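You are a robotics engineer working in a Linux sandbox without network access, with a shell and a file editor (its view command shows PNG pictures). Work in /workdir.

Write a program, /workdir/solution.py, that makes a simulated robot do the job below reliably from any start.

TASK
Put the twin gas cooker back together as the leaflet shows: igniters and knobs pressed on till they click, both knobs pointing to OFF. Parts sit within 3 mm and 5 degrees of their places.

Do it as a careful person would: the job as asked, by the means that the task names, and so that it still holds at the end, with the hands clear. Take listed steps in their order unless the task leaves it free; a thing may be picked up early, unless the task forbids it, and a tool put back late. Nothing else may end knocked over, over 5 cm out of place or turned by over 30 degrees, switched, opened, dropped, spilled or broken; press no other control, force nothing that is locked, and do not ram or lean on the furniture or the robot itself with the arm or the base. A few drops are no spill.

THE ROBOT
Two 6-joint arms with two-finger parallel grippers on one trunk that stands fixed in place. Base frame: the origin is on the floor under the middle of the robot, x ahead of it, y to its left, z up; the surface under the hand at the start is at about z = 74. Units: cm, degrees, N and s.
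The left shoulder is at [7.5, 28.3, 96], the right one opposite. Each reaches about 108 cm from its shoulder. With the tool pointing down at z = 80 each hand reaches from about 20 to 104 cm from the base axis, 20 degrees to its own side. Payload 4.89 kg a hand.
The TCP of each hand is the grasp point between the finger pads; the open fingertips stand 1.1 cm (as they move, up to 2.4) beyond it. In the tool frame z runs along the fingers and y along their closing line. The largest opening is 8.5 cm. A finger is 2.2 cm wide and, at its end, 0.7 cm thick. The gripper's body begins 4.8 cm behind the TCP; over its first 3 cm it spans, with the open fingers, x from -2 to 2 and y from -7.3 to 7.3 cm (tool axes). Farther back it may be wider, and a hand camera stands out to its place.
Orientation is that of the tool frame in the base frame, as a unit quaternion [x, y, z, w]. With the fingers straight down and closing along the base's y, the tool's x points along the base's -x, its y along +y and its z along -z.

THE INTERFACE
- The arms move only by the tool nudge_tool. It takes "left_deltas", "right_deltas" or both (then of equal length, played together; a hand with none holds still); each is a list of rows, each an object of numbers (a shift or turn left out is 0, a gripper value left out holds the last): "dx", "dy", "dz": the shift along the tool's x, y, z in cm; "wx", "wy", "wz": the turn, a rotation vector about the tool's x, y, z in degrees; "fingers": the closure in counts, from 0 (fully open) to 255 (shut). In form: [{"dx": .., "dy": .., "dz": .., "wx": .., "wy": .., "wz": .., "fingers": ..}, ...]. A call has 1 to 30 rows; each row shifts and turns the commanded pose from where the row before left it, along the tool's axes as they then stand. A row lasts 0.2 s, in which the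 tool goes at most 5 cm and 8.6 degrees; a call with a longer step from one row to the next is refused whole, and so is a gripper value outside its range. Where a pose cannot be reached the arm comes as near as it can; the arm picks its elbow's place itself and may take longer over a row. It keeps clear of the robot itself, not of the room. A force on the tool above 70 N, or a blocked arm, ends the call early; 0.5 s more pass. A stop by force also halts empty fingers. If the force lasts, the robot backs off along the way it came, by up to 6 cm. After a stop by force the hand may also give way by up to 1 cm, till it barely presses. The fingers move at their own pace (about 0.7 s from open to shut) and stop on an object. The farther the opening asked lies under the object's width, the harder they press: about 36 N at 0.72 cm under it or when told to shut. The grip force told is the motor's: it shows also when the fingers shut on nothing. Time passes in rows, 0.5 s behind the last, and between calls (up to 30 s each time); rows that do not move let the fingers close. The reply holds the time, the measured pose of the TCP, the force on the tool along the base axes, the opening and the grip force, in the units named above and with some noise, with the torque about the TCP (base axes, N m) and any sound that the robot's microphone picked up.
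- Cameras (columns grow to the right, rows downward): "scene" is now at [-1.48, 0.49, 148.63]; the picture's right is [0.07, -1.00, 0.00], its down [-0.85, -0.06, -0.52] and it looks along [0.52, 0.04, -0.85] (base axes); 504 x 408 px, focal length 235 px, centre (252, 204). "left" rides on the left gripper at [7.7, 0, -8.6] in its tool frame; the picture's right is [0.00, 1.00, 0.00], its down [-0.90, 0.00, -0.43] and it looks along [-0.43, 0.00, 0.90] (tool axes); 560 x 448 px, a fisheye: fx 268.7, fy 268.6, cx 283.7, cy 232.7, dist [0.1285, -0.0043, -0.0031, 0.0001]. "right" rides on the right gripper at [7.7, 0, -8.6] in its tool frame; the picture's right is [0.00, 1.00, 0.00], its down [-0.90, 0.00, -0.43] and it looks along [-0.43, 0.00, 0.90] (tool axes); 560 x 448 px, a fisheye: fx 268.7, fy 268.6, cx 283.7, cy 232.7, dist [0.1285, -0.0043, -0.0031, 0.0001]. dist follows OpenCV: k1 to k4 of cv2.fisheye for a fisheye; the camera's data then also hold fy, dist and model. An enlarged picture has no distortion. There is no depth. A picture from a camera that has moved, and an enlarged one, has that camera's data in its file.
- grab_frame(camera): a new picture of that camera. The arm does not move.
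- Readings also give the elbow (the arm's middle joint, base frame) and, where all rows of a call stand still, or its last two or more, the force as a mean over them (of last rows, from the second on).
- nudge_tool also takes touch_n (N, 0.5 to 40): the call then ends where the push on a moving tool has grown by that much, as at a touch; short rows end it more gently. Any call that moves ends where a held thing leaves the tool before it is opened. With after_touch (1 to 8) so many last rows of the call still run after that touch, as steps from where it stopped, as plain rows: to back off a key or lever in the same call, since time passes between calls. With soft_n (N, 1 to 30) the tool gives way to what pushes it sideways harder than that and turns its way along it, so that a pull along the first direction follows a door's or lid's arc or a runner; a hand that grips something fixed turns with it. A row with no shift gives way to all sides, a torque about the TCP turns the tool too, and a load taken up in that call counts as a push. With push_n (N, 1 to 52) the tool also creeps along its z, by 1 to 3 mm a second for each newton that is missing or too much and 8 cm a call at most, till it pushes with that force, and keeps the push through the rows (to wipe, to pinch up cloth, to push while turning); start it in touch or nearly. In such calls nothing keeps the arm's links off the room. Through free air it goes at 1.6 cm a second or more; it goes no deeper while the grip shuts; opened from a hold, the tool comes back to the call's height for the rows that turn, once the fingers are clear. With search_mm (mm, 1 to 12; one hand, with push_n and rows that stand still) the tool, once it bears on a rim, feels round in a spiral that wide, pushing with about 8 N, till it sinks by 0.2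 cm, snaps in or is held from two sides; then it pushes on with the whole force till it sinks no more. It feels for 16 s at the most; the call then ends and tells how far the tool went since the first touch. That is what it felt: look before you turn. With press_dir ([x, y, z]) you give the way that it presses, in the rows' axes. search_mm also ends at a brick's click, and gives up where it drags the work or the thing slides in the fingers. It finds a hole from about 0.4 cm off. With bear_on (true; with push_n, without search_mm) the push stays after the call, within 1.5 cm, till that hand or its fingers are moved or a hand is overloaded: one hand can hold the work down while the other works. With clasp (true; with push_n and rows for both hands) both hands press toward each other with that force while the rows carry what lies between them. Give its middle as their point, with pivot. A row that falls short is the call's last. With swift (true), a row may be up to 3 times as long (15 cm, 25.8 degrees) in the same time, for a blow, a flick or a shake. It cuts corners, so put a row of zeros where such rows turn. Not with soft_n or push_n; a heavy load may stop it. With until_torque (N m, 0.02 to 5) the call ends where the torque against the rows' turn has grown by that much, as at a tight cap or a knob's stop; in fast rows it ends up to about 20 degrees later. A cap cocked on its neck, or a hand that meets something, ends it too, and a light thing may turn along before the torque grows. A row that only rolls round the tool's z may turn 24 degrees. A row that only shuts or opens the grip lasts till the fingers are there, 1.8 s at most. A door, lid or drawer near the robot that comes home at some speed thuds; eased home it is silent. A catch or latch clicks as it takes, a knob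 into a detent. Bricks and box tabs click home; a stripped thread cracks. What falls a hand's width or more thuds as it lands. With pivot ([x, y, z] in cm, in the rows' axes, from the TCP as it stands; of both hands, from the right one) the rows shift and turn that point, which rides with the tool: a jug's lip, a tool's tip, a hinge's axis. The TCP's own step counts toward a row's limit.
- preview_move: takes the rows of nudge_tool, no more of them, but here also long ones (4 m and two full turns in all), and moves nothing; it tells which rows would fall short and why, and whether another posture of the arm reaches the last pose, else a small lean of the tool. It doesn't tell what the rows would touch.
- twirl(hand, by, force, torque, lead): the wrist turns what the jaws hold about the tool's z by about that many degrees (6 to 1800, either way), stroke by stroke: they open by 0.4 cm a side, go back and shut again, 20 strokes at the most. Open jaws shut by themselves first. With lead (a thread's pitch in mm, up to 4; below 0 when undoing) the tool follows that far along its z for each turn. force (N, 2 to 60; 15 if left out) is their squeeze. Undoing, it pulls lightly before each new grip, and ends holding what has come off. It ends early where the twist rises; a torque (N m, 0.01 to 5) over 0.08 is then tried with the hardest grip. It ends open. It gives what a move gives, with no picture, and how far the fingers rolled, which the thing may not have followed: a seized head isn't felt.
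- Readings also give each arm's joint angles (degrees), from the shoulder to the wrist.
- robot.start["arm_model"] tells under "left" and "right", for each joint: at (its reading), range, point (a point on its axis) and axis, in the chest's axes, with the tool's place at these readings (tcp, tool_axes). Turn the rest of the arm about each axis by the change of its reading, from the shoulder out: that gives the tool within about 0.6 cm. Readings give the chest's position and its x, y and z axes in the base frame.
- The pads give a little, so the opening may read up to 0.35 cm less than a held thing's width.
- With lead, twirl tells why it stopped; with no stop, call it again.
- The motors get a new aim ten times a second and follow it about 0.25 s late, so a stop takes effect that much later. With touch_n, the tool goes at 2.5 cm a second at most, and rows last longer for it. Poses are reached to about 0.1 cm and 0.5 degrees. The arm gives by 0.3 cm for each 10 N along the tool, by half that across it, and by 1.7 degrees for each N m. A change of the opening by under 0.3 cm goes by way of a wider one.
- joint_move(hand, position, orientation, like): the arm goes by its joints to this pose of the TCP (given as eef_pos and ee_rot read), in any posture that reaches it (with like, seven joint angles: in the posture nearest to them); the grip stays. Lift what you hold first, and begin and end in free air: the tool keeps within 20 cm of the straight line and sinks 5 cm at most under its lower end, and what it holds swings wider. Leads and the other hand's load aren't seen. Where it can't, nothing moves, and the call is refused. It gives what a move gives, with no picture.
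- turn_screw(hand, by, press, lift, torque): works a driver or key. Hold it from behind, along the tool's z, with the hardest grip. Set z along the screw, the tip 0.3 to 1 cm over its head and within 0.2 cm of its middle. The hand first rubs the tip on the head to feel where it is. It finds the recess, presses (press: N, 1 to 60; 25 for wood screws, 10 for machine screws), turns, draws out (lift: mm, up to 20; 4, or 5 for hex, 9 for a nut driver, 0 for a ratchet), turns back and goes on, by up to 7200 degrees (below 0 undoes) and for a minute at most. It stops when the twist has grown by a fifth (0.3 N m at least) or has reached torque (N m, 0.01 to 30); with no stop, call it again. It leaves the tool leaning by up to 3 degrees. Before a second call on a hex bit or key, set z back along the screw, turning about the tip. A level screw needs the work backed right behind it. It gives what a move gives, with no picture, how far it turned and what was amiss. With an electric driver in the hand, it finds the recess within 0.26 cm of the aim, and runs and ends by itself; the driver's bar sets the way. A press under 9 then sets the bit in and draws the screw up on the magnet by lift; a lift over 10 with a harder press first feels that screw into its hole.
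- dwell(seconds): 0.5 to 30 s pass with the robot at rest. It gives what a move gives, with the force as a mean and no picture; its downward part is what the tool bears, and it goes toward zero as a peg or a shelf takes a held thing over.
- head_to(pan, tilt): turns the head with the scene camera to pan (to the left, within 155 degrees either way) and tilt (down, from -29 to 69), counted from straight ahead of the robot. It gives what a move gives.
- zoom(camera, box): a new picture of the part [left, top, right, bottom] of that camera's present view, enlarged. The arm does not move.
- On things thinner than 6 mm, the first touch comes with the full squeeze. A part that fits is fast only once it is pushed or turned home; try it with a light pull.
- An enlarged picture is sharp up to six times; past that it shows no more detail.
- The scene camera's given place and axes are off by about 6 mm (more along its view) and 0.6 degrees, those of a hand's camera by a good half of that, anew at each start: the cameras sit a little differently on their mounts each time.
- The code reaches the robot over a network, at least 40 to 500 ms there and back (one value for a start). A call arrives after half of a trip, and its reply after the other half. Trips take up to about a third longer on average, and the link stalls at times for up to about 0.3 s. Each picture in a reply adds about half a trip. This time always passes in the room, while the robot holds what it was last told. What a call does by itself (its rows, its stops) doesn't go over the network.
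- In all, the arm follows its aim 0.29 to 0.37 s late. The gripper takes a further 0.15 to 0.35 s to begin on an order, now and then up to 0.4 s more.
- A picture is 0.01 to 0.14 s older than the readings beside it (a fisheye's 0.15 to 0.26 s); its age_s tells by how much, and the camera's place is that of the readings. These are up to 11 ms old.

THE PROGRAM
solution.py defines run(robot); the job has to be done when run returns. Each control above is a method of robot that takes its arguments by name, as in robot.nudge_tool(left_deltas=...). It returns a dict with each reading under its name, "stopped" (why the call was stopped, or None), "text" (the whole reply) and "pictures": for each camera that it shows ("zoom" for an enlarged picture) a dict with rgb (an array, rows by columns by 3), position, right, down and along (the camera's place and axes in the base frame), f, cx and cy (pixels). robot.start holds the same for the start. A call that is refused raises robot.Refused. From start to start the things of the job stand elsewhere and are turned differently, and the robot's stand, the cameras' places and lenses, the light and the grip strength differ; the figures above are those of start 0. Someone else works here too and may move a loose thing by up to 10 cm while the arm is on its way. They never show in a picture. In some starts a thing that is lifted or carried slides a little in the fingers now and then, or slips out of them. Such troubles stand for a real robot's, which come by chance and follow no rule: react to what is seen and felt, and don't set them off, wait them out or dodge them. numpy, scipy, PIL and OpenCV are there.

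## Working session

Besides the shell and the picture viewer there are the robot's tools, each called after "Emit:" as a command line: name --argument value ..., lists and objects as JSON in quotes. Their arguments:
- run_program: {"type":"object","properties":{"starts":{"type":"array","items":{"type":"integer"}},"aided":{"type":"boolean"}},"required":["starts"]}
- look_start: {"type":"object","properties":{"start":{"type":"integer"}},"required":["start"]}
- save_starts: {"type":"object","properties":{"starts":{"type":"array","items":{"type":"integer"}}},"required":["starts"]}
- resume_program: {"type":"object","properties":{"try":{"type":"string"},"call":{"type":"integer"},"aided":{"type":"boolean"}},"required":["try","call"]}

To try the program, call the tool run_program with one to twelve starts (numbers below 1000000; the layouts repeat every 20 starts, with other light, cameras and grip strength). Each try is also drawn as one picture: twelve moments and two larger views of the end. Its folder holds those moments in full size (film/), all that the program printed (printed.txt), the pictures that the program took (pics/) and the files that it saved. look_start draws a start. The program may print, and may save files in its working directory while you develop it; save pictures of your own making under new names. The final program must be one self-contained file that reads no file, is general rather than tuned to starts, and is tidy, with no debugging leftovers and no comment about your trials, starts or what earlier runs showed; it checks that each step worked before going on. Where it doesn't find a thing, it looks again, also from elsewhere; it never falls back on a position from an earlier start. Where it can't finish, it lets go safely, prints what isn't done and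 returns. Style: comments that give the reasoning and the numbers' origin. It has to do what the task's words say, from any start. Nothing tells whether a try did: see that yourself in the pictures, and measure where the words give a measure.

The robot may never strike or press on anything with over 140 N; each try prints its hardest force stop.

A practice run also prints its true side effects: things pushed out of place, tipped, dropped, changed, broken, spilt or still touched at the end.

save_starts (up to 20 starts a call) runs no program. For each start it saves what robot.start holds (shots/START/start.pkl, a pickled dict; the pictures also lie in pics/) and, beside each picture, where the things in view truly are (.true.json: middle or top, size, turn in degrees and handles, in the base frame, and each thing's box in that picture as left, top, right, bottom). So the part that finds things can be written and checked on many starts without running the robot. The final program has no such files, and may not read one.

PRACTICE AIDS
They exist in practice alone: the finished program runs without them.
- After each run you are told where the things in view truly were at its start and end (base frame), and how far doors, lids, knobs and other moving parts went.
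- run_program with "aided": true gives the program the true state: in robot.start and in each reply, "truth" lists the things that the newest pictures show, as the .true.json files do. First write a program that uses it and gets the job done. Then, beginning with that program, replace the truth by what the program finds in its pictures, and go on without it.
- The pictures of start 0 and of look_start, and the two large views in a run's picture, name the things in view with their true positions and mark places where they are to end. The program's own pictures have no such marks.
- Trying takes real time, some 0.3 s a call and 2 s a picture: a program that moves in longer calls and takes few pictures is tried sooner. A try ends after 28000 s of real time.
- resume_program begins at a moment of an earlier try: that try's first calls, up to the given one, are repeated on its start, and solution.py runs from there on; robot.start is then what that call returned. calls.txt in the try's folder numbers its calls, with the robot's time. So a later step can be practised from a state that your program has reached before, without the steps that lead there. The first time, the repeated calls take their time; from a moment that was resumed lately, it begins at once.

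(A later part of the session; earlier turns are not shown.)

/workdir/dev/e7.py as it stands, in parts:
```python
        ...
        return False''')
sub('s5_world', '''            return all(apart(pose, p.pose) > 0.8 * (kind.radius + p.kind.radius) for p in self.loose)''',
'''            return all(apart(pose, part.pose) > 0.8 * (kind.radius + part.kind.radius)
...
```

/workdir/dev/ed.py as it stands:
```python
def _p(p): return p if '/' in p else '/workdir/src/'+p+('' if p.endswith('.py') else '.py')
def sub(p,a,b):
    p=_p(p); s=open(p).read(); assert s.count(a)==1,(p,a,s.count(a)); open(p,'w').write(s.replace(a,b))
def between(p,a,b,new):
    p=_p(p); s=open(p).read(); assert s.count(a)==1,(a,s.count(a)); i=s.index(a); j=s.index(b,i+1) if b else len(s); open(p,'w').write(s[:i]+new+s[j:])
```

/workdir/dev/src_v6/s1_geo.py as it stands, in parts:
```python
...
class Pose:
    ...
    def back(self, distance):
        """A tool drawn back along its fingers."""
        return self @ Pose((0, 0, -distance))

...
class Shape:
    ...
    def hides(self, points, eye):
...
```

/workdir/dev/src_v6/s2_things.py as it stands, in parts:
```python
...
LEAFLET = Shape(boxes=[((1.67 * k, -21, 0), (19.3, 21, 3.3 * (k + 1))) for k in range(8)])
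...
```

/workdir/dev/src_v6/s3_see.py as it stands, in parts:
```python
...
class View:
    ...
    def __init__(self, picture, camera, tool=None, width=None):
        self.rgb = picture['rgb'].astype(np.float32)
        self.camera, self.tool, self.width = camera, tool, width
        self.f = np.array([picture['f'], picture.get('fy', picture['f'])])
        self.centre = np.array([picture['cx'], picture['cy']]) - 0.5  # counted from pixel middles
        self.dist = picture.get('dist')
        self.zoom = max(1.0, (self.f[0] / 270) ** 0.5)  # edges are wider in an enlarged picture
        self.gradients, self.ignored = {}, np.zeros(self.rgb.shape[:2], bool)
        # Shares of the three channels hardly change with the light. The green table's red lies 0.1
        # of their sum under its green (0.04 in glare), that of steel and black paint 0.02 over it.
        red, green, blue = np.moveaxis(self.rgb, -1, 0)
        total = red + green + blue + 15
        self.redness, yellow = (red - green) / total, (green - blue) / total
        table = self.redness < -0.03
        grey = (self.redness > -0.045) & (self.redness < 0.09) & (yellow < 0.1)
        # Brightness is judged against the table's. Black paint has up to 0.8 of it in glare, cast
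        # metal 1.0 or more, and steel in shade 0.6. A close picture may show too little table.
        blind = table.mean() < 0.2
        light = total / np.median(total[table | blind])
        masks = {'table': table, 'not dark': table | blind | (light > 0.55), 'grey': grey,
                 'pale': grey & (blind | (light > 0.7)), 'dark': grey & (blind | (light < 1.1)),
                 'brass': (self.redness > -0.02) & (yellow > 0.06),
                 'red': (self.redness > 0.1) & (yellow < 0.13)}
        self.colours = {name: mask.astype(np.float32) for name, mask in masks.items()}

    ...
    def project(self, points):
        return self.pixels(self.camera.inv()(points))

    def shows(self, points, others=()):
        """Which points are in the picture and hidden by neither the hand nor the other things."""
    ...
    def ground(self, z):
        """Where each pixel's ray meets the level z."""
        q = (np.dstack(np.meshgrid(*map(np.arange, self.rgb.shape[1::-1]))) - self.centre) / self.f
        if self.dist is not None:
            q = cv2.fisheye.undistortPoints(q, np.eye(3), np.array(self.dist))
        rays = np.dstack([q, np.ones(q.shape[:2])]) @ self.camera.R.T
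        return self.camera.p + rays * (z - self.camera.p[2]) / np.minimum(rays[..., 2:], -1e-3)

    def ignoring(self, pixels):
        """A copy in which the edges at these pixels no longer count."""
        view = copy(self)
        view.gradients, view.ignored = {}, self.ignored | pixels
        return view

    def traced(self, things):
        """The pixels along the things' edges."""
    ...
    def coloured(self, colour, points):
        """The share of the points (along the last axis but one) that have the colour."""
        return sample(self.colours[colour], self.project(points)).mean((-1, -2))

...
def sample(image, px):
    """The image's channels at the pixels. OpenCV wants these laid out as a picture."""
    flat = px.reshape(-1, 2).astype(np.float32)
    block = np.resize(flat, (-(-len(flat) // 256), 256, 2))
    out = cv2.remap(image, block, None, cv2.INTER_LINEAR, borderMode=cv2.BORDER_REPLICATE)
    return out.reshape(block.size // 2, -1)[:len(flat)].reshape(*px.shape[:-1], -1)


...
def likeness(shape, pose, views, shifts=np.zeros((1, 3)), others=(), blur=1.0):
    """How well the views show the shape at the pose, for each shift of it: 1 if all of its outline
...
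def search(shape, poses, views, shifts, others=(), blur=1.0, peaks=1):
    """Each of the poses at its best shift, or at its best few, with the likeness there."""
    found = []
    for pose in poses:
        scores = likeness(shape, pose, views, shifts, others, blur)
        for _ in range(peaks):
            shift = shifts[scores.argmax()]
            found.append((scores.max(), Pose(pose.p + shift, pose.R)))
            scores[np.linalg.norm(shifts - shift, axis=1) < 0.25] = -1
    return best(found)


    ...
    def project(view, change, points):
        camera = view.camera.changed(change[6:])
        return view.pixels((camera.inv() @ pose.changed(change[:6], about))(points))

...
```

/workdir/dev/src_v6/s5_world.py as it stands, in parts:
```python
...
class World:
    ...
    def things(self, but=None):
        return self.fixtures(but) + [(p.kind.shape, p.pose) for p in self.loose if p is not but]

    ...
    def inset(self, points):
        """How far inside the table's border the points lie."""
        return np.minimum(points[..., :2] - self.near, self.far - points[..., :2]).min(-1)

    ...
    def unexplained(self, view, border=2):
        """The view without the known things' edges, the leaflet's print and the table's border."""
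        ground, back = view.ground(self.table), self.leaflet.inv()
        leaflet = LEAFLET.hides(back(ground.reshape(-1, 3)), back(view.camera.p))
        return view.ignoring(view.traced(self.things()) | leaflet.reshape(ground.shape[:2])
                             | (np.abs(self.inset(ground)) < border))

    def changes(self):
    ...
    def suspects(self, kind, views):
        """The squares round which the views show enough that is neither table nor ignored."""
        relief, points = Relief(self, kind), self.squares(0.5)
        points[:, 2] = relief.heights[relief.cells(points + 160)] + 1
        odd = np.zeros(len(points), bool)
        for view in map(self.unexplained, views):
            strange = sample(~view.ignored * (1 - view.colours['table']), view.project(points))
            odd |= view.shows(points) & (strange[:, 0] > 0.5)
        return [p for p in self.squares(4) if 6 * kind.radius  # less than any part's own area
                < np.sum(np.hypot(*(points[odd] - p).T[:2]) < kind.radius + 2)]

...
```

```bash
cd /workdir && grep -v '#DEV' src/s4_arm.py; grep -v '#DEV' src/s6_job.py | sed -n 292,322p
```

```text
# ---------------------------------------------------------------- the arms


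class Setback(Exception):
    """A step went wrong in a way that looking again may mend; a part may have been lost in it."""

    def __init__(self, text, lost=None):
        super().__init__(text)
        self.lost = lost


class Arm:
    """An arm with its hand and camera. `held` is the kind of part in the fingers, if any, and
    `grasp` is that part's pose in the tool frame."""

    def __init__(self, robot, name):
        self.robot, self.name, self.reply = robot, name, robot.start
        self.aim, self.landings = self.tool, 1  # the commanded pose, and how well it is known
        self.held, self.grasp = None, Pose()
        self.clicked = False
        self.strength = 0.0  # the grip force
        self.mount = np.zeros(6)  # how far the camera sits off its given place
        self.fisheye = View(robot.start['pictures'][name], Pose())
        model = robot.start['arm_model'][name]
        self.base = np.array(model['point'][0][:2]) + robot.start['chest position'][:2]
        self.side = np.sign(self.base[1])
        # The wrist stands this far to one side of the plane in which the arm bends.
        self.offset = (np.array(model['tcp']) - model['point'][0]) @ model['axis'][1]

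    def reading(self, key):
        return self.reply[f'{self.name}_{key}']

    @property
    def tool(self):
        return Pose(self.reading('eef_pos'), Rotation.from_quat(self.reading('ee_rot')).as_matrix())

    @property
    def width(self):
        return self.reading('width')

    @property
    def load(self):
        """The pose of what is held, or the tool's own if the hand is empty."""
        return self.tool @ self.grasp

    def call(self, control, **arguments):
        """Uses a control and listens: a catch snaps as it takes, and pops if it comes undone."""
        reply = control(**arguments)
        for sound in re.findall(r'\b(snap|pop)\b', reply['text']):
            self.clicked = sound == 'snap'
        return reply

    def adjust(self, change, views):
        """Corrects the camera's place on its mount, also for the views already taken."""
        self.mount = self.mount + change
        for view in views:
            view.camera = (view.tool @ LENS).changed(self.mount)

    def look(self, at=None):
        """A picture from the hand; given a point, one enlarged three times round it."""
        camera = (self.tool @ LENS).changed(self.mount)
        if at is None:
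            reply = self.call(self.robot.grab_frame, camera=self.name)
        else:
            size = np.array(self.fisheye.rgb.shape[1::-1])
            x, y = map(int, np.clip(self.fisheye.pixels(camera.inv()(at)), 90, size - 90))
            box = [x - 90, y - 90, x + 90, y + 90]
            reply = self.call(self.robot.zoom, camera=self.name, box=box)
        picture = reply['pictures'][self.name if at is None else 'zoom']
        return View(picture, camera, self.tool, self.width)

    def look_at(self, kind, pose):
        """The wide parts fill the plain picture; the small ones are enlarged."""
        return self.look(None if kind.wall else pose(kind.middle))

    def azimuth(self, tool):
        d = tool.back(WRIST).p[:2] - self.base
        aside = np.arcsin(np.clip(self.offset / np.linalg.norm(d), -1, 1))
        return np.degrees(np.arctan2(d[1], d[0]) - aside)

    def roll(self, tool):
        """The last joint's angle at a tool pose; it has 175 degrees either way."""
        return wrap(heading(tool.R) - self.azimuth(tool))

    def stretch(self, tool):
        """How far the wrist is from the arm's base."""
        return np.linalg.norm(tool.back(WRIST).p[:2] - self.base)

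    def reaches(self, tool):
        """A quick test: the folded and the stretched arm's reach, less a margin."""
        return 28.5 < self.stretch(tool) < 89 and abs(self.roll(tool)) < 168

    def can_follow(self, tools):
        """The robot's own test, which also knows its body and the other arm."""
        rows = self.rows(self.path(tools, Pose(), 1000, 60))
        try:
            reply = self.robot.preview_move(**{f'{self.name}_deltas': rows})
        except self.robot.Refused:  # more than two full turns in all
            return False
        return 'fall short' not in reply['text']

    def rows(self, poses):
        steps = [a.inv() @ b for a, b in zip([self.aim] + poses, poses)]
        return [dict(zip(('dx', 'dy', 'dz', 'wx', 'wy', 'wz'), map(float, [*s.p, *rotvec(s.R)])))
                for s in steps]

    def path(self, goals, grasp, pace, twist=8.4):
        """Tool poses, at most `pace` cm and `twist` degrees apart, that take the frame `grasp`
        through the goals on straight lines."""
        poses, a = [], self.aim
        for goal in goals:
            b = goal @ grasp.inv()
            # The wrist has to turn the way that keeps it off its stop, which may be the longer one.
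            spin = self.roll(b) + self.azimuth(b) - self.roll(a) - self.azimuth(a)
            start, end = a @ grasp, Pose(goal.p, turn(z=-spin) @ goal.R)
            angle = abs(spin) + between(start.R, end.R)
            length = np.linalg.norm(end.p - start.p) + np.radians(angle) * np.linalg.norm(grasp.p)
            # Easing in and out makes the middle rows 1.4 times as long as the mean.
            count = int(np.ceil(1.4 * max(length / pace, angle / twist, 0.01)))
            for t in np.arange(1, count + 1) / count:
                t -= 0.06 * np.sin(2 * np.pi * t)
                frame = blend(start, end, t)
                poses.append(Pose(frame.p, turn(z=spin * t) @ frame.R) @ grasp.inv())
            a = b
        return poses

    def send(self, rows, **options):
        """Plays rows; tells whether they all ran."""
        self.reply = self.call(self.robot.nudge_tool, **{f'{self.name}_deltas': rows}, **options)
        whole = not self.reply['stopped'] and 'out of reach' not in self.reply['text']
        slipped = self.held and (self.width < 0.1 or 'left the tool' in str(self.reply['stopped']))
        if slipped or not whole or 'push_n' in options or 'soft_n' in options:
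            self.aim, self.landings = self.tool, 0
        if slipped:
            part, self.held, self.grasp = Part(self.held, self.load), None, Pose()
            raise Setback(f'the {part.kind.name} slipped out of the fingers', part)
        return whole

    def play(self, goals, pace, opening, **options):
        """Sends the rows that lead through the goals; tells whether they all ran."""
        poses = self.path(goals, self.grasp, pace)
        poses += poses[-1:] * 2  # at rest for a moment, since a picture is up to 0.26 s old
        for first in range(0, len(poses), 30):
            some = poses[first:first + 30]
            rows = self.rows(some)
            if opening is not None and first == 0:
                rows[0]['fingers'] = closure(opening)
            if not self.send(rows, **options):
                return False
            self.aim = some[-1]
        return True

    def move(self, *goals, pace=4.8, opening=None, **options):
        """Takes the load through the goals; tells whether it got there."""
        for goals in (goals, goals[-1:]):
            if not self.play(goals, pace, opening, **options):
                return False
            tool = self.tool
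            if np.linalg.norm(self.aim.p - tool.p) < 0.4 and between(self.aim.R, tool.R) < 2:
                # Rows add to the commanded pose, which no reading shows. Each move lands about
                # 0.5 mm from it, at random, so a running mean of the landings knows it best.
                self.landings = min(self.landings + 1, 4)
                self.aim = blend(self.aim, tool, 1 / self.landings)
                return True
            # Near the other arm a row may fall short unreported; the next ones go on from there.
            self.aim, self.landings = tool, 1
        return False

    def set_fingers(self, opening):
        self.send([{'fingers': closure(opening)}])

    def press(self, force, rows=4, **options):
        """Pushes straight down."""
        self.send([{'dz': 0.0}] * rows, push_n=force, press_dir=[-float(c) for c in self.tool.R[2]],
                  **options)

    def let_go(self, opening):
        self.held, self.grasp = None, Pose()
        self.set_fingers(opening)


def closure(width):
    """The closure for an opening: 255 counts span the 8.5 cm."""
    return int(np.clip(round(255 - 30 * width), 0, 255))


        goal = Pose([*arm.base + (39, 10 * arm.side), self.world.table + 32], DOWN)
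        if np.linalg.norm(arm.aim.p - goal.p) > 3:
            self.travel(arm, goal)

    # ---- planning

    def plan(self, part, targets, slants=(0,), carry=True):
        """The arm and grasp with the most room and the easiest reach at both ends, or None."""
        kind, plans = part.kind, []
        for arm, slant in product(self.arms, slants):
            # Level, the pan's 3.9 N on a 7.8 cm lever would prise the fingers open. They hold
            # about 0.8 N cm for each newton of grip, so it is leaned till the lever is that short.
            lean = np.degrees(np.arccos(min(0.8 * arm.strength / (3.9 * kind.wall), 1))
                              ) if kind is PAN and carry else 0
            by_bar = kind is KNOB and not slant  # all else is round, and can be taken at any yaw
            for tool, width in grasps(kind, slant):
                plan = Plan(arm, tool.inv(), width, lean)
                frames = [part.pose] if by_bar else spun([part.pose])
                sources = self.stances(part, plan, frames, 1.6)
                if sources:
                    goals = [tipped(kind, pose, slant)
                             for pose in (targets if by_bar and slants == (0,) else spun(targets))]
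                    plans += [(a + b - lean / 100 - tilt(goal.R) / 40,
                               replace(plan, source=source, target=goal)) for (a, source), (b, goal)
                              in product(sources, self.stances(part, plan, goals, 0.9))]
        for _, plan in islice(best(plans), 40):
            self.park(self.other(plan.arm))
            start, end = plan.tool(plan.source, plan.lean), plan.tool(plan.target, plan.lean)
            grip, release = plan.tool(plan.source), plan.tool(plan.target)
            # The test lets a row fall 0.3 cm short, so both ends are tried a little deeper.
            if plan.arm.can_follow([grip.back(8), grip.back(-1), start, start.raised(12),
```

Emit:
run_program --starts '[5000,5001,5002,5003,5004,5005,5006,5007,5008,5009,5010,5011]' --aided false

```text
start 5000: the program ran to its end; ended at 735 s after 370 calls; force stops 0; side effects: none; picture: runs/033_start5000/film.png
truly, at the start (base frame, cm): cooker body middle [52.4, 5.9, 77.2], turned -90.0 degrees; burner base middle [34.0, 34.0, 75.2], turned 103.0 degrees; flame ring middle [53.2, 32.3, 74.8], turned 103.0 degrees; burner cap middle [66.2, 31.9, 74.6], turned -9.0 degrees; wind guard middle [35.4, 50.5, 76.6], turned -36.0 degrees; crepe pan middle [57.0, 52.4, 75.2], turned 66.0 degrees; burner base middle [56.2, -25.1, 75.2], turned 50.0 degrees; flame ring middle [45.3, -24.6, 74.8], turned -98.0 degrees; burner cap middle [32.1, -18.7, 74.6], turned 158.0 degrees; wind guard middle [60.1, -40.3, 76.6], turned 100.0 degrees; crepe pan middle [34.5, -40.4, 75.2], turned 26.0 degrees; spark igniter middle [32.2, 23.8, 75.5], turned 89.0 degrees; gas knob middle [41.1, 29.4, 75.3], turned 97.0 degrees; spark igniter middle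 [45.3, -14.4, 75.5], turned -93.0 degrees; gas knob middle [31.3, -4.4, 75.3], turned -77.0 degrees; leaflet middle [77.8, 5.6, 87.3], turned -90.0 degrees
truly, at the end (base frame, cm): cooker body middle [52.4, 5.9, 77.2], turned -90.0 degrees; wind guard middle [54.4, 14.9, 81.6], turned -110.0 degrees; crepe pan middle [54.4, 14.9, 84.7], turned 24.0 degrees; wind guard middle [54.4, -3.1, 81.6], turned 130.0 degrees; crepe pan middle [54.5, -3.2, 84.7], turned 58.0 degrees; gas knob middle [43.1, 14.9, 80.5], turned -90.0 degrees; gas knob middle [43.1, -3.1, 80.5], turned -90.0 degrees
Looking again: the fingers missed the burner cap.
The cooker is together.

start 5001: the program ran to its end; ended at 1202 s after 496 calls; force stops 0; side effects: none; picture: runs/033_start5001/film.png
truly, at the start (base frame, cm): cooker body middle [50.7, 11.4, 77.2], turned -93.0 degrees; burner base middle [36.2, 37.2, 75.2], turned 73.0 degrees; flame ring middle [48.6, 38.3, 74.8], turned -153.0 degrees; burner cap middle [63.2, 38.8, 74.6], turned 123.0 degrees; wind guard middle [38.4, 56.4, 76.6], turned -47.0 degrees; crepe pan middle [58.4, 52.9, 75.2], turned -84.0 degrees; burner base middle [63.9, -17.7, 75.2], turned -116.0 degrees; flame ring middle [54.6, -18.3, 74.8], turned 100.0 degrees; burner cap middle [45.4, -12.8, 74.6], turned 43.0 degrees; wind guard middle [66.0, -31.4, 76.6], turned -8.0 degrees; crepe pan middle [38.7, -36.8, 75.2], turned 5.0 degrees; spark igniter middle [38.3, -19.2, 75.5], turned 58.0 degrees; gas knob middle [31.8, -6.0, 75.3], turned -1.0 degrees; spark igniter middle [30.9, 23.4, 75.5], turned 27.0 degrees; gas knob middle [32.6, 3.8, 75.3], turned 10.0 degrees; leaflet middle [77.9, 10.0, 87.3], turned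 -90.0 degrees
truly, at the end (base frame, cm): cooker body middle [50.7, 11.4, 77.2], turned -93.0 degrees; wind guard middle [53.2, 20.2, 81.6], turned -108.0 degrees; crepe pan middle [53.2, 20.2, 84.7], turned -120.0 degrees; wind guard middle [52.2, 2.3, 81.6], turned 35.0 degrees; crepe pan middle [52.1, 2.4, 84.7], turned 76.0 degrees; gas knob middle [41.0, 2.9, 80.5], turned -93.0 degrees; gas knob middle [41.9, 20.8, 80.5], turned -93.0 degrees; bottle plate middle [42.5, -84.0, 75.7], turned -94.0 degrees
Looking again: the flame ring slipped out of the fingers.
Looking again: the flame ring is not where it was seen.
Looking again: the wind guard slipped out of the fingers.
The cooker is together.

start 5002: the program ran to its end; ended at 655 s after 346 calls; force stops 0; side effects: none; picture: runs/033_start5002/film.png
truly, at the start (base frame, cm): cooker body middle [53.1, 9.4, 77.2], turned -91.0 degrees; burner base middle [46.6, 39.6, 75.2], turned -95.0 degrees; flame ring middle [54.6, 35.9, 74.8], turned -84.0 degrees; burner cap middle [66.6, 41.2, 74.6], turned 84.0 degrees; wind guard middle [34.9, 53.2, 76.6], turned 20.0 degrees; crepe pan middle [57.4, 59.4, 75.2], turned -92.0 degrees; burner base middle [37.5, -24.7, 75.2], turned 140.0 degrees; flame ring middle [58.6, -14.5, 74.8], turned -163.0 degrees; burner cap middle [33.3, -8.7, 74.6], turned -113.0 degrees; wind guard middle [62.7, -29.3, 76.6], turned -122.0 degrees; crepe pan middle [39.2, -38.3, 75.2], turned 93.0 degrees; spark igniter middle [29.7, 31.8, 75.5], turned -17.0 degrees; gas knob middle [40.6, 33.1, 75.3], turned -102.0 degrees; spark igniter middle [35.9, 32.7, 75.5], turned -86.0 degrees; gas knob middle [31.3, 14.1, 75.3], turned -35.0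 degrees; leaflet middle [77.9, 10.0, 87.3], turned -90.0 degrees
truly, at the end (base frame, cm): cooker body middle [53.1, 9.4, 77.2], turned -91.0 degrees; wind guard middle [55.3, 18.4, 81.6], turned -28.0 degrees; crepe pan middle [55.3, 18.3, 84.7], turned -121.0 degrees; wind guard middle [55.0, 0.4, 81.6], turned -93.0 degrees; crepe pan middle [54.9, 0.4, 84.7], turned 120.0 degrees; gas knob middle [44.0, 18.6, 80.5], turned -91.0 degrees; gas knob middle [43.7, 0.6, 80.5], turned -91.0 degrees; bottle plate middle [42.5, -84.0, 75.7], turned -94.0 degrees
The cooker is together.

start 5003: the program did not end by itself; ended at 376 s after 185 calls; force stops 0; side effects: none; picture: runs/033_start5003/film.png
truly, at the start (base frame, cm): cooker body middle [60.0, 7.6, 77.2], turned -89.0 degrees; burner base middle [41.6, 18.2, 75.2], turned -22.0 degrees; flame ring middle [40.5, 29.1, 74.8], turned 173.0 degrees; burner cap middle [64.8, 32.8, 74.6], turned -43.0 degrees; wind guard middle [48.0, 43.0, 76.6], turned -89.0 degrees; crepe pan middle [69.1, 49.2, 75.2], turned -157.0 degrees; burner base middle [39.9, -4.0, 75.2], turned 91.0 degrees; flame ring middle [61.7, -22.5, 74.8], turned -135.0 degrees; burner cap middle [52.2, -19.4, 74.6], turned -161.0 degrees; wind guard middle [77.7, -38.4, 76.6], turned -27.0 degrees; crepe pan middle [50.2, -40.3, 75.2], turned 93.0 degrees; spark igniter middle [50.3, 31.2, 75.5], turned -141.0 degrees; gas knob middle [41.9, 10.8, 75.3], turned -52.0 degrees; spark igniter middle [45.8, 32.5, 75.5], turned 89.0 degrees; gas knob middle [43.1, -21.0, 75.3], turned -168.0 degrees; leaflet middle [87.1, 4.0, 87.3], turned -87.0 degrees
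truly, at the end (base frame, cm): cooker body middle [60.0, 7.6, 77.2], turned -89.0 degrees; burner base middle [61.9, 16.7, 80.2], turned -66.0 degrees; flame ring middle [40.7, 30.1, 74.8], turned 169.0 degrees; burner cap middle [64.8, 32.8, 74.6], turned -43.0 degrees; wind guard middle [48.0, 43.0, 76.6], turned -89.0 degrees; crepe pan middle [69.1, 49.2, 75.2], turned -157.0 degrees; burner base middle [62.2, -1.3, 80.2], turned 107.0 degrees; flame ring middle [62.2, -1.3, 81.6], turned -103.0 degrees; burner cap middle [52.2, -19.4, 74.6], turned -161.0 degrees; wind guard middle [77.7, -38.4, 76.6], turned -27.0 degrees; crepe pan middle [50.2, -40.3, 75.2], turned 93.0 degrees; spark igniter middle [62.1, 3.0, 80.6], turned -108.0 degrees; gas knob middle [41.9, 10.8, 75.3], turned -52.0 degrees; spark igniter middle [61.9, 12.4, 80.6], turned 16.0 degrees; gas knob middle [43.1, -21.0, 75.3], turned -168.0 degrees
Looking again: the flame ring slipped out of the fingers.

start 5004: the program ran to its end; ended at 683 s after 337 calls; force stops 0; side effects: none; picture: runs/033_start5004/film.png
truly, at the start (base frame, cm): cooker body middle [62.5, 15.0, 77.2], turned -90.0 degrees; burner base middle [66.3, 41.8, 75.2], turned -56.0 degrees; flame ring middle [76.0, 41.4, 74.8], turned -176.0 degrees; burner cap middle [43.6, 27.4, 74.6], turned 49.0 degrees; wind guard middle [45.2, 57.5, 76.6], turned -97.0 degrees; crepe pan middle [68.6, 60.3, 75.2], turned 152.0 degrees; burner base middle [59.8, -7.8, 75.2], turned -93.0 degrees; flame ring middle [52.3, -11.6, 74.8], turned 24.0 degrees; burner cap middle [43.2, 2.2, 74.6], turned 154.0 degrees; wind guard middle [74.8, -20.7, 76.6], turned -121.0 degrees; crepe pan middle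 [51.2, -32.8, 75.2], turned -72.0 degrees; spark igniter middle [51.2, -19.6, 75.5], turned 144.0 degrees; gas knob middle [39.9, 19.7, 75.3], turned 168.0 degrees; spark igniter middle [43.5, 39.5, 75.5], turned -131.0 degrees; gas knob middle [45.4, -6.8, 75.3], turned -2.0 degrees
truly, at the end (base frame, cm): cooker body middle [62.5, 15.0, 77.2], turned -90.0 degrees; wind guard middle [64.6, 24.0, 81.6], turned -143.0 degrees; crepe pan middle [64.7, 23.9, 84.7], turned 153.0 degrees; burner base middle [64.5, 6.0, 80.2], turned -138.0 degrees; wind guard middle [64.5, 6.0, 81.6], turned -107.0 degrees; crepe pan middle [64.5, 5.9, 84.7], turned -56.0 degrees; gas knob middle [53.2, 24.0, 80.5], turned -91.0 degrees; gas knob middle [53.2, 6.0, 80.5], turned -90.0 degrees; bottle plate middle [52.5, -79.0, 75.7], turned -94.0 degrees
The cooker is together.

start 5005: the program ran to its end; ended at 671 s after 342 calls; force stops 0; side effects: none; picture: runs/033_start5005/film.png
truly, at the start (base frame, cm): cooker body middle [62.5, -5.0, 77.2], turned -90.0 degrees; burner base middle [43.4, -4.9, 75.2], turned 128.0 degrees; flame ring middle [61.2, 18.2, 74.8], turned -108.0 degrees; burner cap middle [72.3, 22.7, 74.6], turned 91.0 degrees; wind guard middle [48.6, 34.6, 76.6], turned -95.0 degrees; crepe pan middle [76.5, 35.3, 75.2], turned 178.0 degrees; burner base middle [42.5, -30.2, 75.2], turned -45.0 degrees; flame ring middle [70.1, -31.8, 74.8], turned -167.0 degrees; burner cap middle [50.9, -28.7, 74.6], turned -95.0 degrees; wind guard middle [83.1, -48.0, 76.6], turned -78.0 degrees; crepe pan middle [49.6, -46.0, 75.2], turned -18.0 degrees; spark igniter middle [53.9, 23.1, 75.5], turned 92.0 degrees; gas knob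 middle [42.8, 6.6, 75.3], turned 11.0 degrees; spark igniter middle [44.1, 11.4, 75.5], turned 128.0 degrees; gas knob middle [62.9, -31.7, 75.3], turned -168.0 degrees; leaflet middle [87.9, -5.0, 87.3], turned -90.0 degrees
truly, at the end (base frame, cm): cooker body middle [62.5, -5.0, 77.2], turned -90.0 degrees; wind guard middle [64.4, 3.9, 81.6], turned -125.0 degrees; crepe pan middle [64.4, 4.0, 84.7], turned 147.0 degrees; wind guard middle [64.5, -14.0, 81.6], turned -61.0 degrees; crepe pan middle [64.6, -14.1, 84.7], turned 27.0 degrees; gas knob middle [53.2, 4.0, 80.5], turned -90.0 degrees; gas knob middle [53.2, -14.0, 80.5], turned -90.0 degrees
The cooker is together.

start 5006: the program ran to its end; ended at 661 s after 340 calls; force stops 0; side effects: none; picture: runs/033_start5006/film.png
truly, at the start (base frame, cm): cooker body middle [57.5, 0.8, 77.2], turned -92.0 degrees; burner base middle [49.1, 28.9, 75.2], turned 158.0 degrees; flame ring middle [57.9, 26.6, 74.8], turned -36.0 degrees; burner cap middle [38.1, 31.8, 74.6], turned 136.0 degrees; wind guard middle [44.2, 45.5, 76.6], turned -5.0 degrees; crepe pan middle [62.3, 42.7, 75.2], turned -85.0 degrees; burner base middle [37.7, -25.1, 75.2], turned -47.0 degrees; flame ring middle [66.6, -26.6, 74.8], turned 119.0 degrees; burner cap middle [48.7, -24.3, 74.6], turned 88.0 degrees; wind guard middle [70.4, -43.9, 76.6], turned -89.0 degrees; crepe pan middle [44.9, -45.1, 75.2], turned -164.0 degrees; spark igniter middle [40.5, 4.0, 75.5], turned -5.0 degrees; gas knob middle [36.6, -1.8, 75.3], turned -15.0 degrees; spark igniter middle [41.1, -15.7, 75.5], turned -23.0 degrees; gas knob middle [35.1, -17.1, 75.3], turned -164.0 degrees; leaflet middle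 [82.9, 0.0, 87.3], turned -90.0 degrees
truly, at the end (base frame, cm): cooker body middle [57.5, 0.8, 77.2], turned -92.0 degrees; wind guard middle [59.7, 9.7, 81.6], turned -67.0 degrees; crepe pan middle [59.6, 9.7, 84.7], turned -115.0 degrees; wind guard middle [59.4, -8.3, 81.6], turned -63.0 degrees; crepe pan middle [59.3, -8.2, 84.7], turned -105.0 degrees; gas knob middle [48.5, 10.1, 80.5], turned -91.0 degrees; gas knob middle [48.0, -7.9, 80.5], turned -92.0 degrees
The cooker is together.

start 5007: the program ran to its end; ended at 696 s after 383 calls; force stops 0; side effects: none; picture: runs/033_start5007/film.png
truly, at the start (base frame, cm): cooker body middle [47.2, 9.9, 77.2], turned -90.0 degrees; burner base middle [43.8, 33.1, 75.2], turned 4.0 degrees; flame ring middle [27.6, 34.3, 74.8], turned -24.0 degrees; burner cap middle [52.8, 33.6, 74.6], turned 103.0 degrees; wind guard middle [35.5, 50.9, 76.6], turned -68.0 degrees; crepe pan middle [56.7, 52.1, 75.2], turned 12.0 degrees; burner base middle [56.0, -14.5, 75.2], turned -63.0 degrees; flame ring middle [26.3, -16.5, 74.8], turned 157.0 degrees; burner cap middle [37.3, -17.8, 74.6], turned -74.0 degrees; wind guard middle [57.6, -29.9, 76.6], turned 25.0 degrees; crepe pan middle [36.5, -34.2, 75.2], turned 174.0 degrees; spark igniter middle [44.7, 39.5, 75.5], turned -24.0 degrees; gas knob middle [30.0, 10.5, 75.3], turned -96.0 degrees; spark igniter middle [30.4, 19.8, 75.5], turned 135.0 degrees; gas knob middle [27.6, -9.6, 75.3], turned -5.0 degrees; leaflet middle [72.0, 12.7, 87.3], turned -90.0 degrees
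truly, at the end (base frame, cm): cooker body middle [47.2, 9.9, 77.2], turned -90.0 degrees; wind guard middle [49.1, 18.8, 81.6], turned -143.0 degrees; crepe pan middle [49.1, 19.0, 84.7], turned -33.0 degrees; wind guard middle [49.1, 0.9, 81.6], turned 70.0 degrees; crepe pan middle [49.2, 0.9, 84.7], turned -153.0 degrees; gas knob middle [37.8, 18.8, 80.5], turned -90.0 degrees; gas knob middle [37.9, 0.8, 80.5], turned -89.0 degrees; water pan middle [52.0, -84.5, 78.2], turned -87.0 degrees; bottle plate middle [37.5, -84.0, 75.7], turned -94.0 degrees
The cooker is together.

start 5008: the program ran to its end; ended at 653 s after 367 calls; force stops 0; side effects: none; picture: runs/033_start5008/film.png
truly, at the start (base frame, cm): cooker body middle [51.8, 11.7, 77.2], turned -87.0 degrees; burner base middle [27.5, 39.3, 75.2], turned 81.0 degrees; flame ring middle [37.0, 36.8, 74.8], turned 179.0 degrees; burner cap middle [51.4, 36.0, 74.6], turned -64.0 degrees; wind guard middle [36.6, 59.9, 76.6], turned 109.0 degrees; crepe pan middle [57.7, 52.2, 75.2], turned -167.0 degrees; burner base middle [54.1, -13.2, 75.2], turned 155.0 degrees; flame ring middle [62.0, -16.6, 74.8], turned -104.0 degrees; burner cap middle [38.3, -12.5, 74.6], turned 146.0 degrees; wind guard middle [71.9, -36.1, 76.6], turned -48.0 degrees; crepe pan middle [42.3, -33.5, 75.2], turned 67.0 degrees; spark igniter middle [44.0, 37.1, 75.5], turned 42.0 degrees; gas knob middle [32.5, 10.3, 75.3], turned 100.0 degrees; spark igniter middle [45.1, -12.5, 75.5], turned 87.0 degrees; gas knob middle [32.0, 27.9, 75.3], turned -99.0 degrees; leaflet middle [77.1, 10.4, 87.3], turned -89.0 degrees
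truly, at the end (base frame, cm): cooker body middle [51.8, 11.7, 77.2], turned -87.0 degrees; wind guard middle [53.2, 20.8, 81.6], turned 53.0 degrees; crepe pan middle [53.3, 20.8, 84.7], turned 169.0 degrees; wind guard middle [54.3, 2.8, 81.6], turned -15.0 degrees; crepe pan middle [54.3, 2.7, 84.7], turned 97.0 degrees; gas knob middle [43.0, 2.2, 80.5], turned -87.0 degrees; gas knob middle [42.0, 20.2, 80.5], turned -87.0 degrees; bottle plate middle [42.5, -84.0, 75.7], turned -94.0 degrees
The cooker is together.

start 5009: the program ran to its end; ended at 966 s after 409 calls; force stops 0; side effects: none; picture: runs/033_start5009/film.png
truly, at the start (base frame, cm): cooker body middle [51.7, 0.4, 77.2], turned -90.0 degrees; burner base middle [39.4, 26.2, 75.2], turned -115.0 degrees; flame ring middle [53.5, 22.6, 74.8], turned 96.0 degrees; burner cap middle [54.6, 31.3, 74.6], turned -154.0 degrees; wind guard middle [42.2, 47.6, 76.6], turned -118.0 degrees; crepe pan middle [64.4, 47.1, 75.2], turned 109.0 degrees; burner base middle [33.8, -7.5, 75.2], turned -70.0 degrees; flame ring middle [51.0, -23.0, 74.8], turned 127.0 degrees; burner cap middle [37.2, -28.9, 74.6], turned 100.0 degrees; wind guard middle [73.7, -37.1, 76.6], turned -30.0 degrees; crepe pan middle [37.6, -45.3, 75.2], turned 42.0 degrees; spark igniter middle [34.8, 4.4, 75.5], turned 70.0 degrees; gas knob middle [31.9, 15.9, 75.3], turned -46.0 degrees; spark igniter middle [33.1, -20.6, 75.5], turned 177.0 degrees; gas knob middle [30.0, -28.8, 75.3], turned 41.0 degrees; leaflet middle [78.0, 0.2, 87.3], turned -89.0 degrees
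truly, at the end (base frame, cm): cooker body middle [51.7, 0.4, 77.2], turned -90.0 degrees; wind guard middle [53.8, 9.5, 81.6], turned -179.0 degrees; crepe pan middle [53.7, 9.4, 84.7], turned 71.0 degrees; wind guard middle [53.7, -8.6, 81.6], turned 1.0 degrees; crepe pan middle [53.6, -8.6, 84.7], turned 103.0 degrees; gas knob middle [42.5, 9.5, 80.5], turned -90.0 degrees; gas knob middle [42.4, -8.5, 80.5], turned -90.0 degrees
Looking again: the burner cap is not where it was seen.
Looking again: the crepe pan slipped out of the fingers.
The cooker is together.

start 5010: the program ran to its end; ended at 804 s after 383 calls; force stops 0; side effects: none; picture: runs/033_start5010/film.png
truly, at the start (base frame, cm): cooker body middle [63.4, -0.5, 77.2], turned -89.0 degrees; burner base middle [51.1, 23.6, 75.2], turned -100.0 degrees; flame ring middle [67.5, 24.8, 74.8], turned 107.0 degrees; burner cap middle [75.5, 28.6, 74.6], turned -102.0 degrees; wind guard middle [42.7, 45.5, 76.6], turned 140.0 degrees; crepe pan middle [65.0, 43.7, 75.2], turned 171.0 degrees; burner base middle [53.6, -27.8, 75.2], turned 9.0 degrees; flame ring middle [71.8, -26.0, 74.8], turned -18.0 degrees; burner cap middle [43.7, -14.0, 74.6], turned 45.0 degrees; wind guard middle [73.6, -42.0, 76.6], turned 64.0 degrees; crepe pan middle [44.0, -44.6, 75.2], turned -62.0 degrees; spark igniter middle [59.5, -24.6, 75.5], turned 88.0 degrees; gas knob middle [40.3, 10.9, 75.3], turned 39.0 degrees; spark igniter middle [45.8, 29.3, 75.5], turned 158.0 degrees; gas knob middle [43.4, 2.2, 75.3], turned 83.0 degrees
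truly, at the end (base frame, cm): cooker body middle [63.4, -0.5, 77.2], turned -89.0 degrees; wind guard middle [65.3, 8.5, 81.6], turned 95.0 degrees; crepe pan middle [65.5, 8.5, 84.7], turned 142.0 degrees; wind guard middle [65.6, -9.4, 81.6], turned 94.0 degrees; crepe pan middle [65.7, -9.5, 84.7], turned -19.0 degrees; gas knob middle [54.0, 8.4, 80.5], turned -89.0 degrees; gas knob middle [54.2, -9.6, 80.5], turned -89.0 degrees
Looking again: the burner base is not where it was seen.
The cooker is together.

start 5011: the program ran to its end; ended at 793 s after 339 calls; force stops 0; side effects: none; picture: runs/033_start5011/film.png
truly, at the start (base frame, cm): cooker body middle [62.8, 7.1, 77.2], turned -89.0 degrees; burner base middle [42.4, 9.9, 75.2], turned -6.0 degrees; flame ring middle [41.6, 17.3, 74.8], turned -92.0 degrees; burner cap middle [51.1, 30.7, 74.6], turned -158.0 degrees; wind guard middle [50.4, 45.4, 76.6], turned -143.0 degrees; crepe pan middle [75.4, 49.3, 75.2], turned -82.0 degrees; burner base middle [65.8, -24.0, 75.2], turned 172.0 degrees; flame ring middle [59.4, -16.1, 74.8], turned -85.0 degrees; burner cap middle [45.3, -20.7, 74.6], turned 144.0 degrees; wind guard middle [81.6, -27.8, 76.6], turned 101.0 degrees; crepe pan middle [47.8, -39.8, 75.2], turned -115.0 degrees; spark igniter middle [45.5, -6.5, 75.5], turned 97.0 degrees; gas knob middle [40.9, 29.8, 75.3], turned -143.0 degrees; spark igniter middle [74.9, 30.8, 75.5], turned 12.0 degrees; gas knob middle [40.8, -7.3, 75.3], turned 151.0 degrees; leaflet middle [87.9, 5.0, 87.3], turned -90.0 degrees
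truly, at the end (base frame, cm): cooker body middle [62.8, 7.1, 77.2], turned -89.0 degrees; wind guard middle [64.6, 16.1, 81.6], turned -171.0 degrees; crepe pan middle [64.5, 16.2, 84.7], turned -108.0 degrees; wind guard middle [65.0, -1.9, 81.6], turned 117.0 degrees; crepe pan middle [64.9, -1.9, 84.7], turned -54.0 degrees; gas knob middle [53.4, 16.0, 80.5], turned -90.0 degrees; gas knob middle [53.6, -2.0, 80.5], turned -89.0 degrees
The cooker is together.
```

```bash
cd /workdir/runs/033_start5003 && ls -la . | head -20; ls pics | tail -8; ls -la --time-style=full-iso pics | tail -5; cat printed.txt; tail -25 calls.txt | cut -c1-220; free -m; cat /sys/fs/cgroup/memory.events /sys/fs/cgroup/memory.max /sys/fs/cgroup/memory.peak 2>/dev/null; dmesg 2>/dev/null | tail -5; df -h /workdir | tail -1; du -sh /workdir/runs
```

```text
total 1396
drwxr-xr-x   4 agent agent    4096 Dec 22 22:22 .
drwxr-xr-x 156 agent agent    4096 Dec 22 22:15 ..
-rw-r--r--   1 agent agent    4033 Jan  1  1970 calls.txt
drwxr-xr-x   2 agent agent    4096 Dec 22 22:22 film
-rw-r--r--   1 agent agent 1313964 Jan  1  1970 film.png
drwxr-xr-x   2 agent agent    4096 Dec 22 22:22 pics
-rw-r--r--   1 agent agent      58 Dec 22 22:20 printed.txt
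-rw-r--r--   1 agent agent   87107 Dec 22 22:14 solution.py
204_right.json
204_right.png
209_zoom.json
209_zoom.png
212_zoom.json
212_zoom.png
215_zoom.json
215_zoom.png
-rw-r--r-- 1 agent agent 327532 1970-01-01 00:00:00.000000000 +0000 209_zoom.png
-rw-r--r-- 1 agent agent    191 1970-01-01 00:00:00.000000000 +0000 212_zoom.json
-rw-r--r-- 1 agent agent 314556 1970-01-01 00:00:00.000000000 +0000 212_zoom.png
-rw-r--r-- 1 agent agent    194 1970-01-01 00:00:00.000000000 +0000 215_zoom.json
-rw-r--r-- 1 agent agent 323462 1970-01-01 00:00:00.000000000 +0000 215_zoom.png
Looking again: the flame ring slipped out of the fingers.
161 306.0 s nudge_tool
162 308.9 s nudge_tool
163 309.0 s preview_move
164 313.1 s nudge_tool
165 313.2 s grab_frame
166 313.4 s preview_move
167 316.9 s nudge_tool
168 317.0 s grab_frame
169 321.0 s nudge_tool
170 321.1 s preview_move
171 324.8 s nudge_tool
172 324.9 s grab_frame
173 325.1 s preview_move
174 328.6 s nudge_tool
175 328.7 s grab_frame
176 363.4 s nudge_tool
177 363.6 s preview_move
178 367.5 s nudge_tool
179 367.6 s zoom
180 367.8 s preview_move
181 371.7 s nudge_tool
182 371.8 s zoom
183 371.9 s preview_move
184 375.9 s nudge_tool
185 375.9 s zoom
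               total        used        free      shared  buff/cache   available
Mem:            3984         308        3743          13         113        3676
Swap:              0           0           0
/dev/vda        252G  8.1G   74G  10% /
6.1G	/workdir/runs
```

View /workdir/runs/033_start5003/film.png

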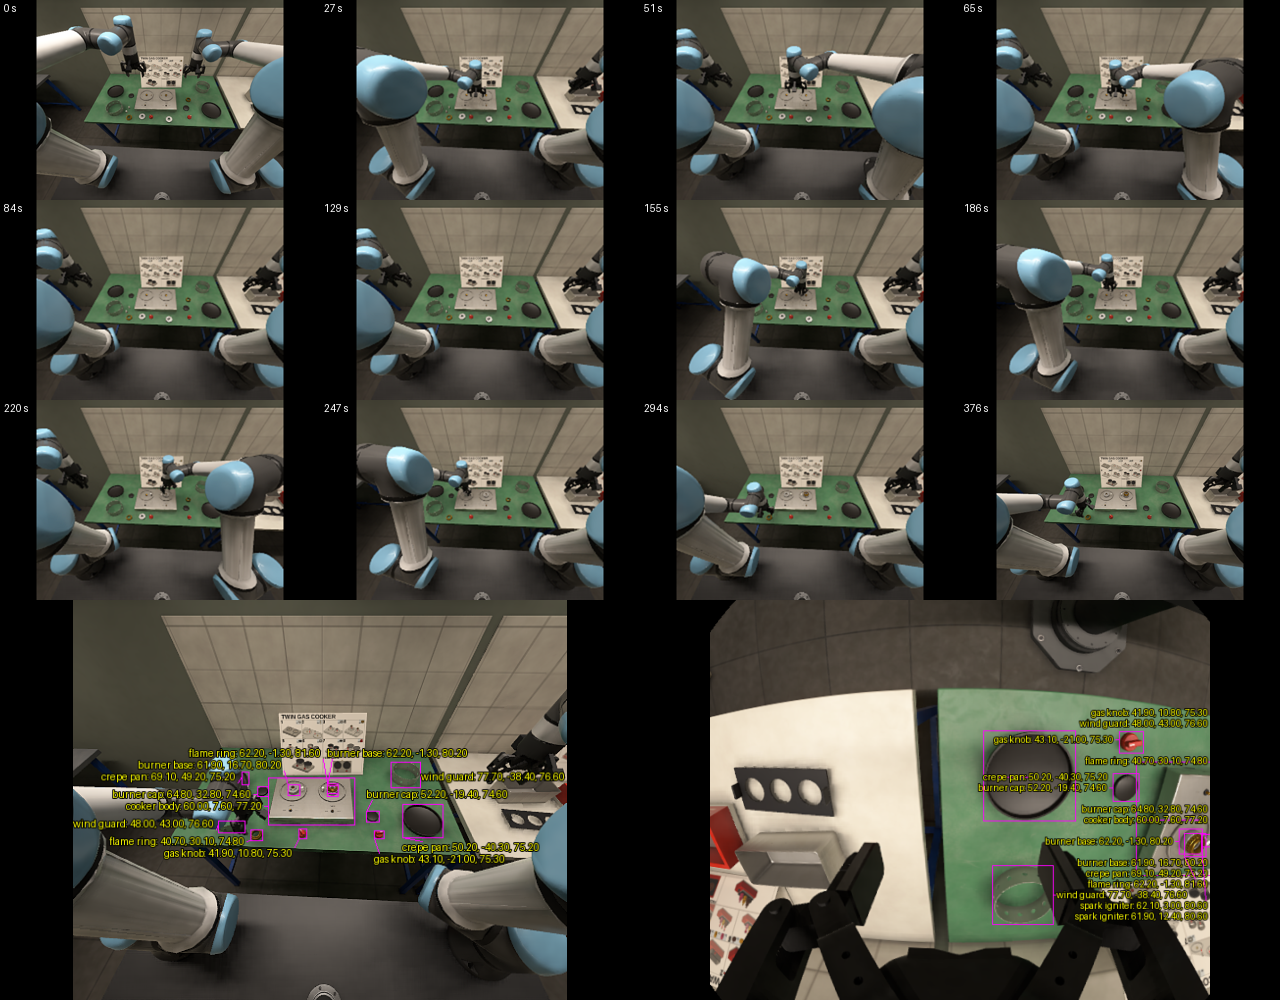

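```bash
cd /workdir/dev && sed -i "s/glob.glob(R+'\*inspect\*.png'))\[3:6\]/glob.glob(R+'*views_of*.png'))[6:9]/" t50.py && sed -i "s/^meas('find_parts',w.find_parts)/meas('find_parts',w.find_parts); print(np.round([p.pose.p[:2] for p in w.loose],3).ravel().tolist())/; s/^w.views=meas('4 views'/w.loose=[p for p in w.loose if not (p.kind is RING and p.pose.p[1]<0)]\nw.views=meas('4 views'/" t50.py && sed -i "s/^tracemalloc.start()//" t50.py && (python3 t50.py > /tmp/before.txt 2>&1 &) ; sleep 8; grep -n "colours" ../src/*.py; python3 - <<'EOF'
from ed import *
sub('s3_see', "self.colours = {name: mask.astype(np.float32) for name, mask in masks.items()}",
              "self.colours = {name: np.uint8(255 * mask) for name, mask in masks.items()}")
sub('s3_see', "return sample(self.colours[colour], self.project(points)).mean((-1, -2))",
              "return sample(self.colours[colour], self.project(points)).mean((-1, -2)) / 255")
sub('s5_world', """            strange = sample(~view.ignored * (1 - view.colours['table']), view.project(points))
            odd |= view.shows(points) & (strange[:, 0] > 0.5)
""", """            strange = sample(~view.ignored * (255 - view.colours['table']), view.project(points))
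            odd |= view.shows(points) & (strange[:, 0] > 127)
""")
sub('s5_world', """        leaflet = LEAFLET.hides(back(ground.reshape(-1, 3)), back(view.camera.p))
        return view.ignoring(view.traced(self.things()) | leaflet.reshape(ground.shape[:2])
                             | (np.abs(self.inset(ground)) < border))
""", """        # Row by row, since all the rays at once would take a quarter of a gigabyte.
        leaflet = np.array([LEAFLET.hides(row, back(view.camera.p)) for row in back(ground)])
        return view.ignoring(view.traced(self.things()) | leaflet
                             | (np.abs(self.inset(ground)) < border))
""")
sub('s3_see', """    found = []
    for pose in poses:
        scores = likeness(shape, pose, views, shifts, others, blur)
""", """    found, batches = [], np.array_split(shifts, 1 + len(shifts) // 2000)  # to spare memory
    for pose in poses:
        scores = np.concatenate([likeness(shape, pose, views, some, others, blur)
                                 for some in batches])
""")
EOF
python3 t50.py > /tmp/after.txt 2>&1; sleep 20; echo BEFORE; cut -c1-260 /tmp/before.txt; echo AFTER; cut -c1-260 /tmp/after.txt
```

```text
../src/s3_see.py:30:        self.colours = {name: mask.astype(np.float32) for name, mask in masks.items()}
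../src/s3_see.py:101:        return cv2.dilate(blobs * (self.colours['table'] == 0), np.ones((11, 11))) == 0
../src/s3_see.py:105:        return sample(self.colours[colour], self.project(points)).mean((-1, -2))
../src/s5_world.py:269:            strange = sample(~view.ignored * (1 - view.colours['table']), view.project(points))
BEFORE
imports 82
4 views        kept    0.0 transient    0.0 rss 134 peak 134  0.1s
find_cooker    kept    0.0 transient    0.0 rss 175 peak 213  0.3s
cal search     kept    0.0 transient    0.0 rss 148 peak 214  0.1s
table          kept    0.0 transient    0.0 rss 166 peak 214  0.3s
find_parts     kept    0.0 transient    0.0 rss 192 peak 214  13.6s
[43.431, 2.193, 40.231, 10.87, 67.513, 24.79, 71.868, -26.012, 64.896, 43.595, 44.134, -44.588, 43.78, -14.079, 75.502, 28.635, 51.036, 23.52, 53.67, -27.736, 42.773, 45.266, 73.828, -41.812, 45.812, 29.272, 59.507, -24.576]
4 views        kept    0.0 transient    0.0 rss 221 peak 221  0.1s
follow         kept    0.0 transient    0.0 rss 261 peak 261  0.3s
check_loose    kept    0.0 transient    0.0 rss 273 peak 273  3.6s
changes        kept    0.0 transient    0.0 rss 289 peak 289  0.3s
suspects       kept    0.0 transient    0.0 rss 297 peak 482  2.8s
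sightings      kept    0.0 transient    0.0 rss 268 peak 482  16.8s
[(np.float64(0.11), array([63.4, -9.9, 82.8])), (np.float64(0.07), array([ 70.8, -23. ,  76.5])), (np.float64(0.07), array([ 71.1, -25.5,  74. ]))]
3 zooms        kept    0.0 transient    0.0 rss 306 peak 482  0.1s
flip [(0.97, 0, 648), (0.8, 177, 215)] identify       kept    0.0 transient    0.0 rss 307 peak 582  10.7s
0.9714440481962779 [ 71.77 -26.21  74.  ]
more views     kept    0.0 transient    0.0 rss 432 peak 582  0.2s
suspects all   kept    0.0 transient    0.0 rss 459 peak 650  8.6s
sightings all  kept    0.0 transient    0.0 rss 435 peak 650  18.7s
[(np.float64(0.13), array([ 67.3, -56.4,  74. ])), (np.float64(0.12), array([ 43.6, -50.6,  76.5])), (np.float64(0.07), array([ 43.4, -56.1,  75.6]))]
AFTER
imports 82
4 views        kept    0.0 transient    0.0 rss 116 peak 116  0.1s
find_cooker    kept    0.0 transient    0.0 rss 134 peak 141  0.2s
cal search     kept    0.0 transient    0.0 rss 139 peak 141  0.1s
table          kept    0.0 transient    0.0 rss 141 peak 148  0.2s
find_parts     kept    0.0 transient    0.0 rss 173 peak 172  13.4s
[43.431, 2.193, 40.231, 10.87, 67.513, 24.79, 71.868, -26.012, 64.896, 43.595, 44.134, -44.588, 43.78, -14.079, 75.502, 28.635, 51.036, 23.52, 53.67, -27.736, 42.773, 45.266, 73.828, -41.812, 45.812, 29.272, 59.507, -24.576]
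4 views        kept    0.0 transient    0.0 rss 184 peak 183  0.1s
follow         kept    0.0 transient    0.0 rss 224 peak 224  0.3s
check_loose    kept    0.0 transient    0.0 rss 235 peak 235  4.2s
changes        kept    0.0 transient    0.0 rss 228 peak 248  0.5s
suspects       kept    0.0 transient    0.0 rss 236 peak 261  2.0s
sightings      kept    0.0 transient    0.0 rss 230 peak 287  17.4s
[(np.float64(0.11), array([63.4, -9.9, 82.8])), (np.float64(0.07), array([ 70.8, -23. ,  76.5])), (np.float64(0.07), array([ 71.1, -25.5,  74. ]))]
3 zooms        kept    0.0 transient    0.0 rss 250 peak 287  0.1s
flip [(0.97, 0, 648), (0.8, 177, 215)] identify       kept    0.0 transient    0.0 rss 250 peak 356  9.3s
0.9714440481962779 [ 71.77 -26.21  74.  ]
more views     kept    0.0 transient    0.0 rss 321 peak 356  0.2s
suspects all   kept    0.0 transient    0.0 rss 322 peak 356  6.5s
sightings all  kept    0.0 transient    0.0 rss 322 peak 389  14.8s
[(np.float64(0.13), array([ 67.3, -56.4,  74. ])), (np.float64(0.12), array([ 43.6, -50.6,  76.5])), (np.float64(0.07), array([ 43.4, -56.1,  75.6]))]
```

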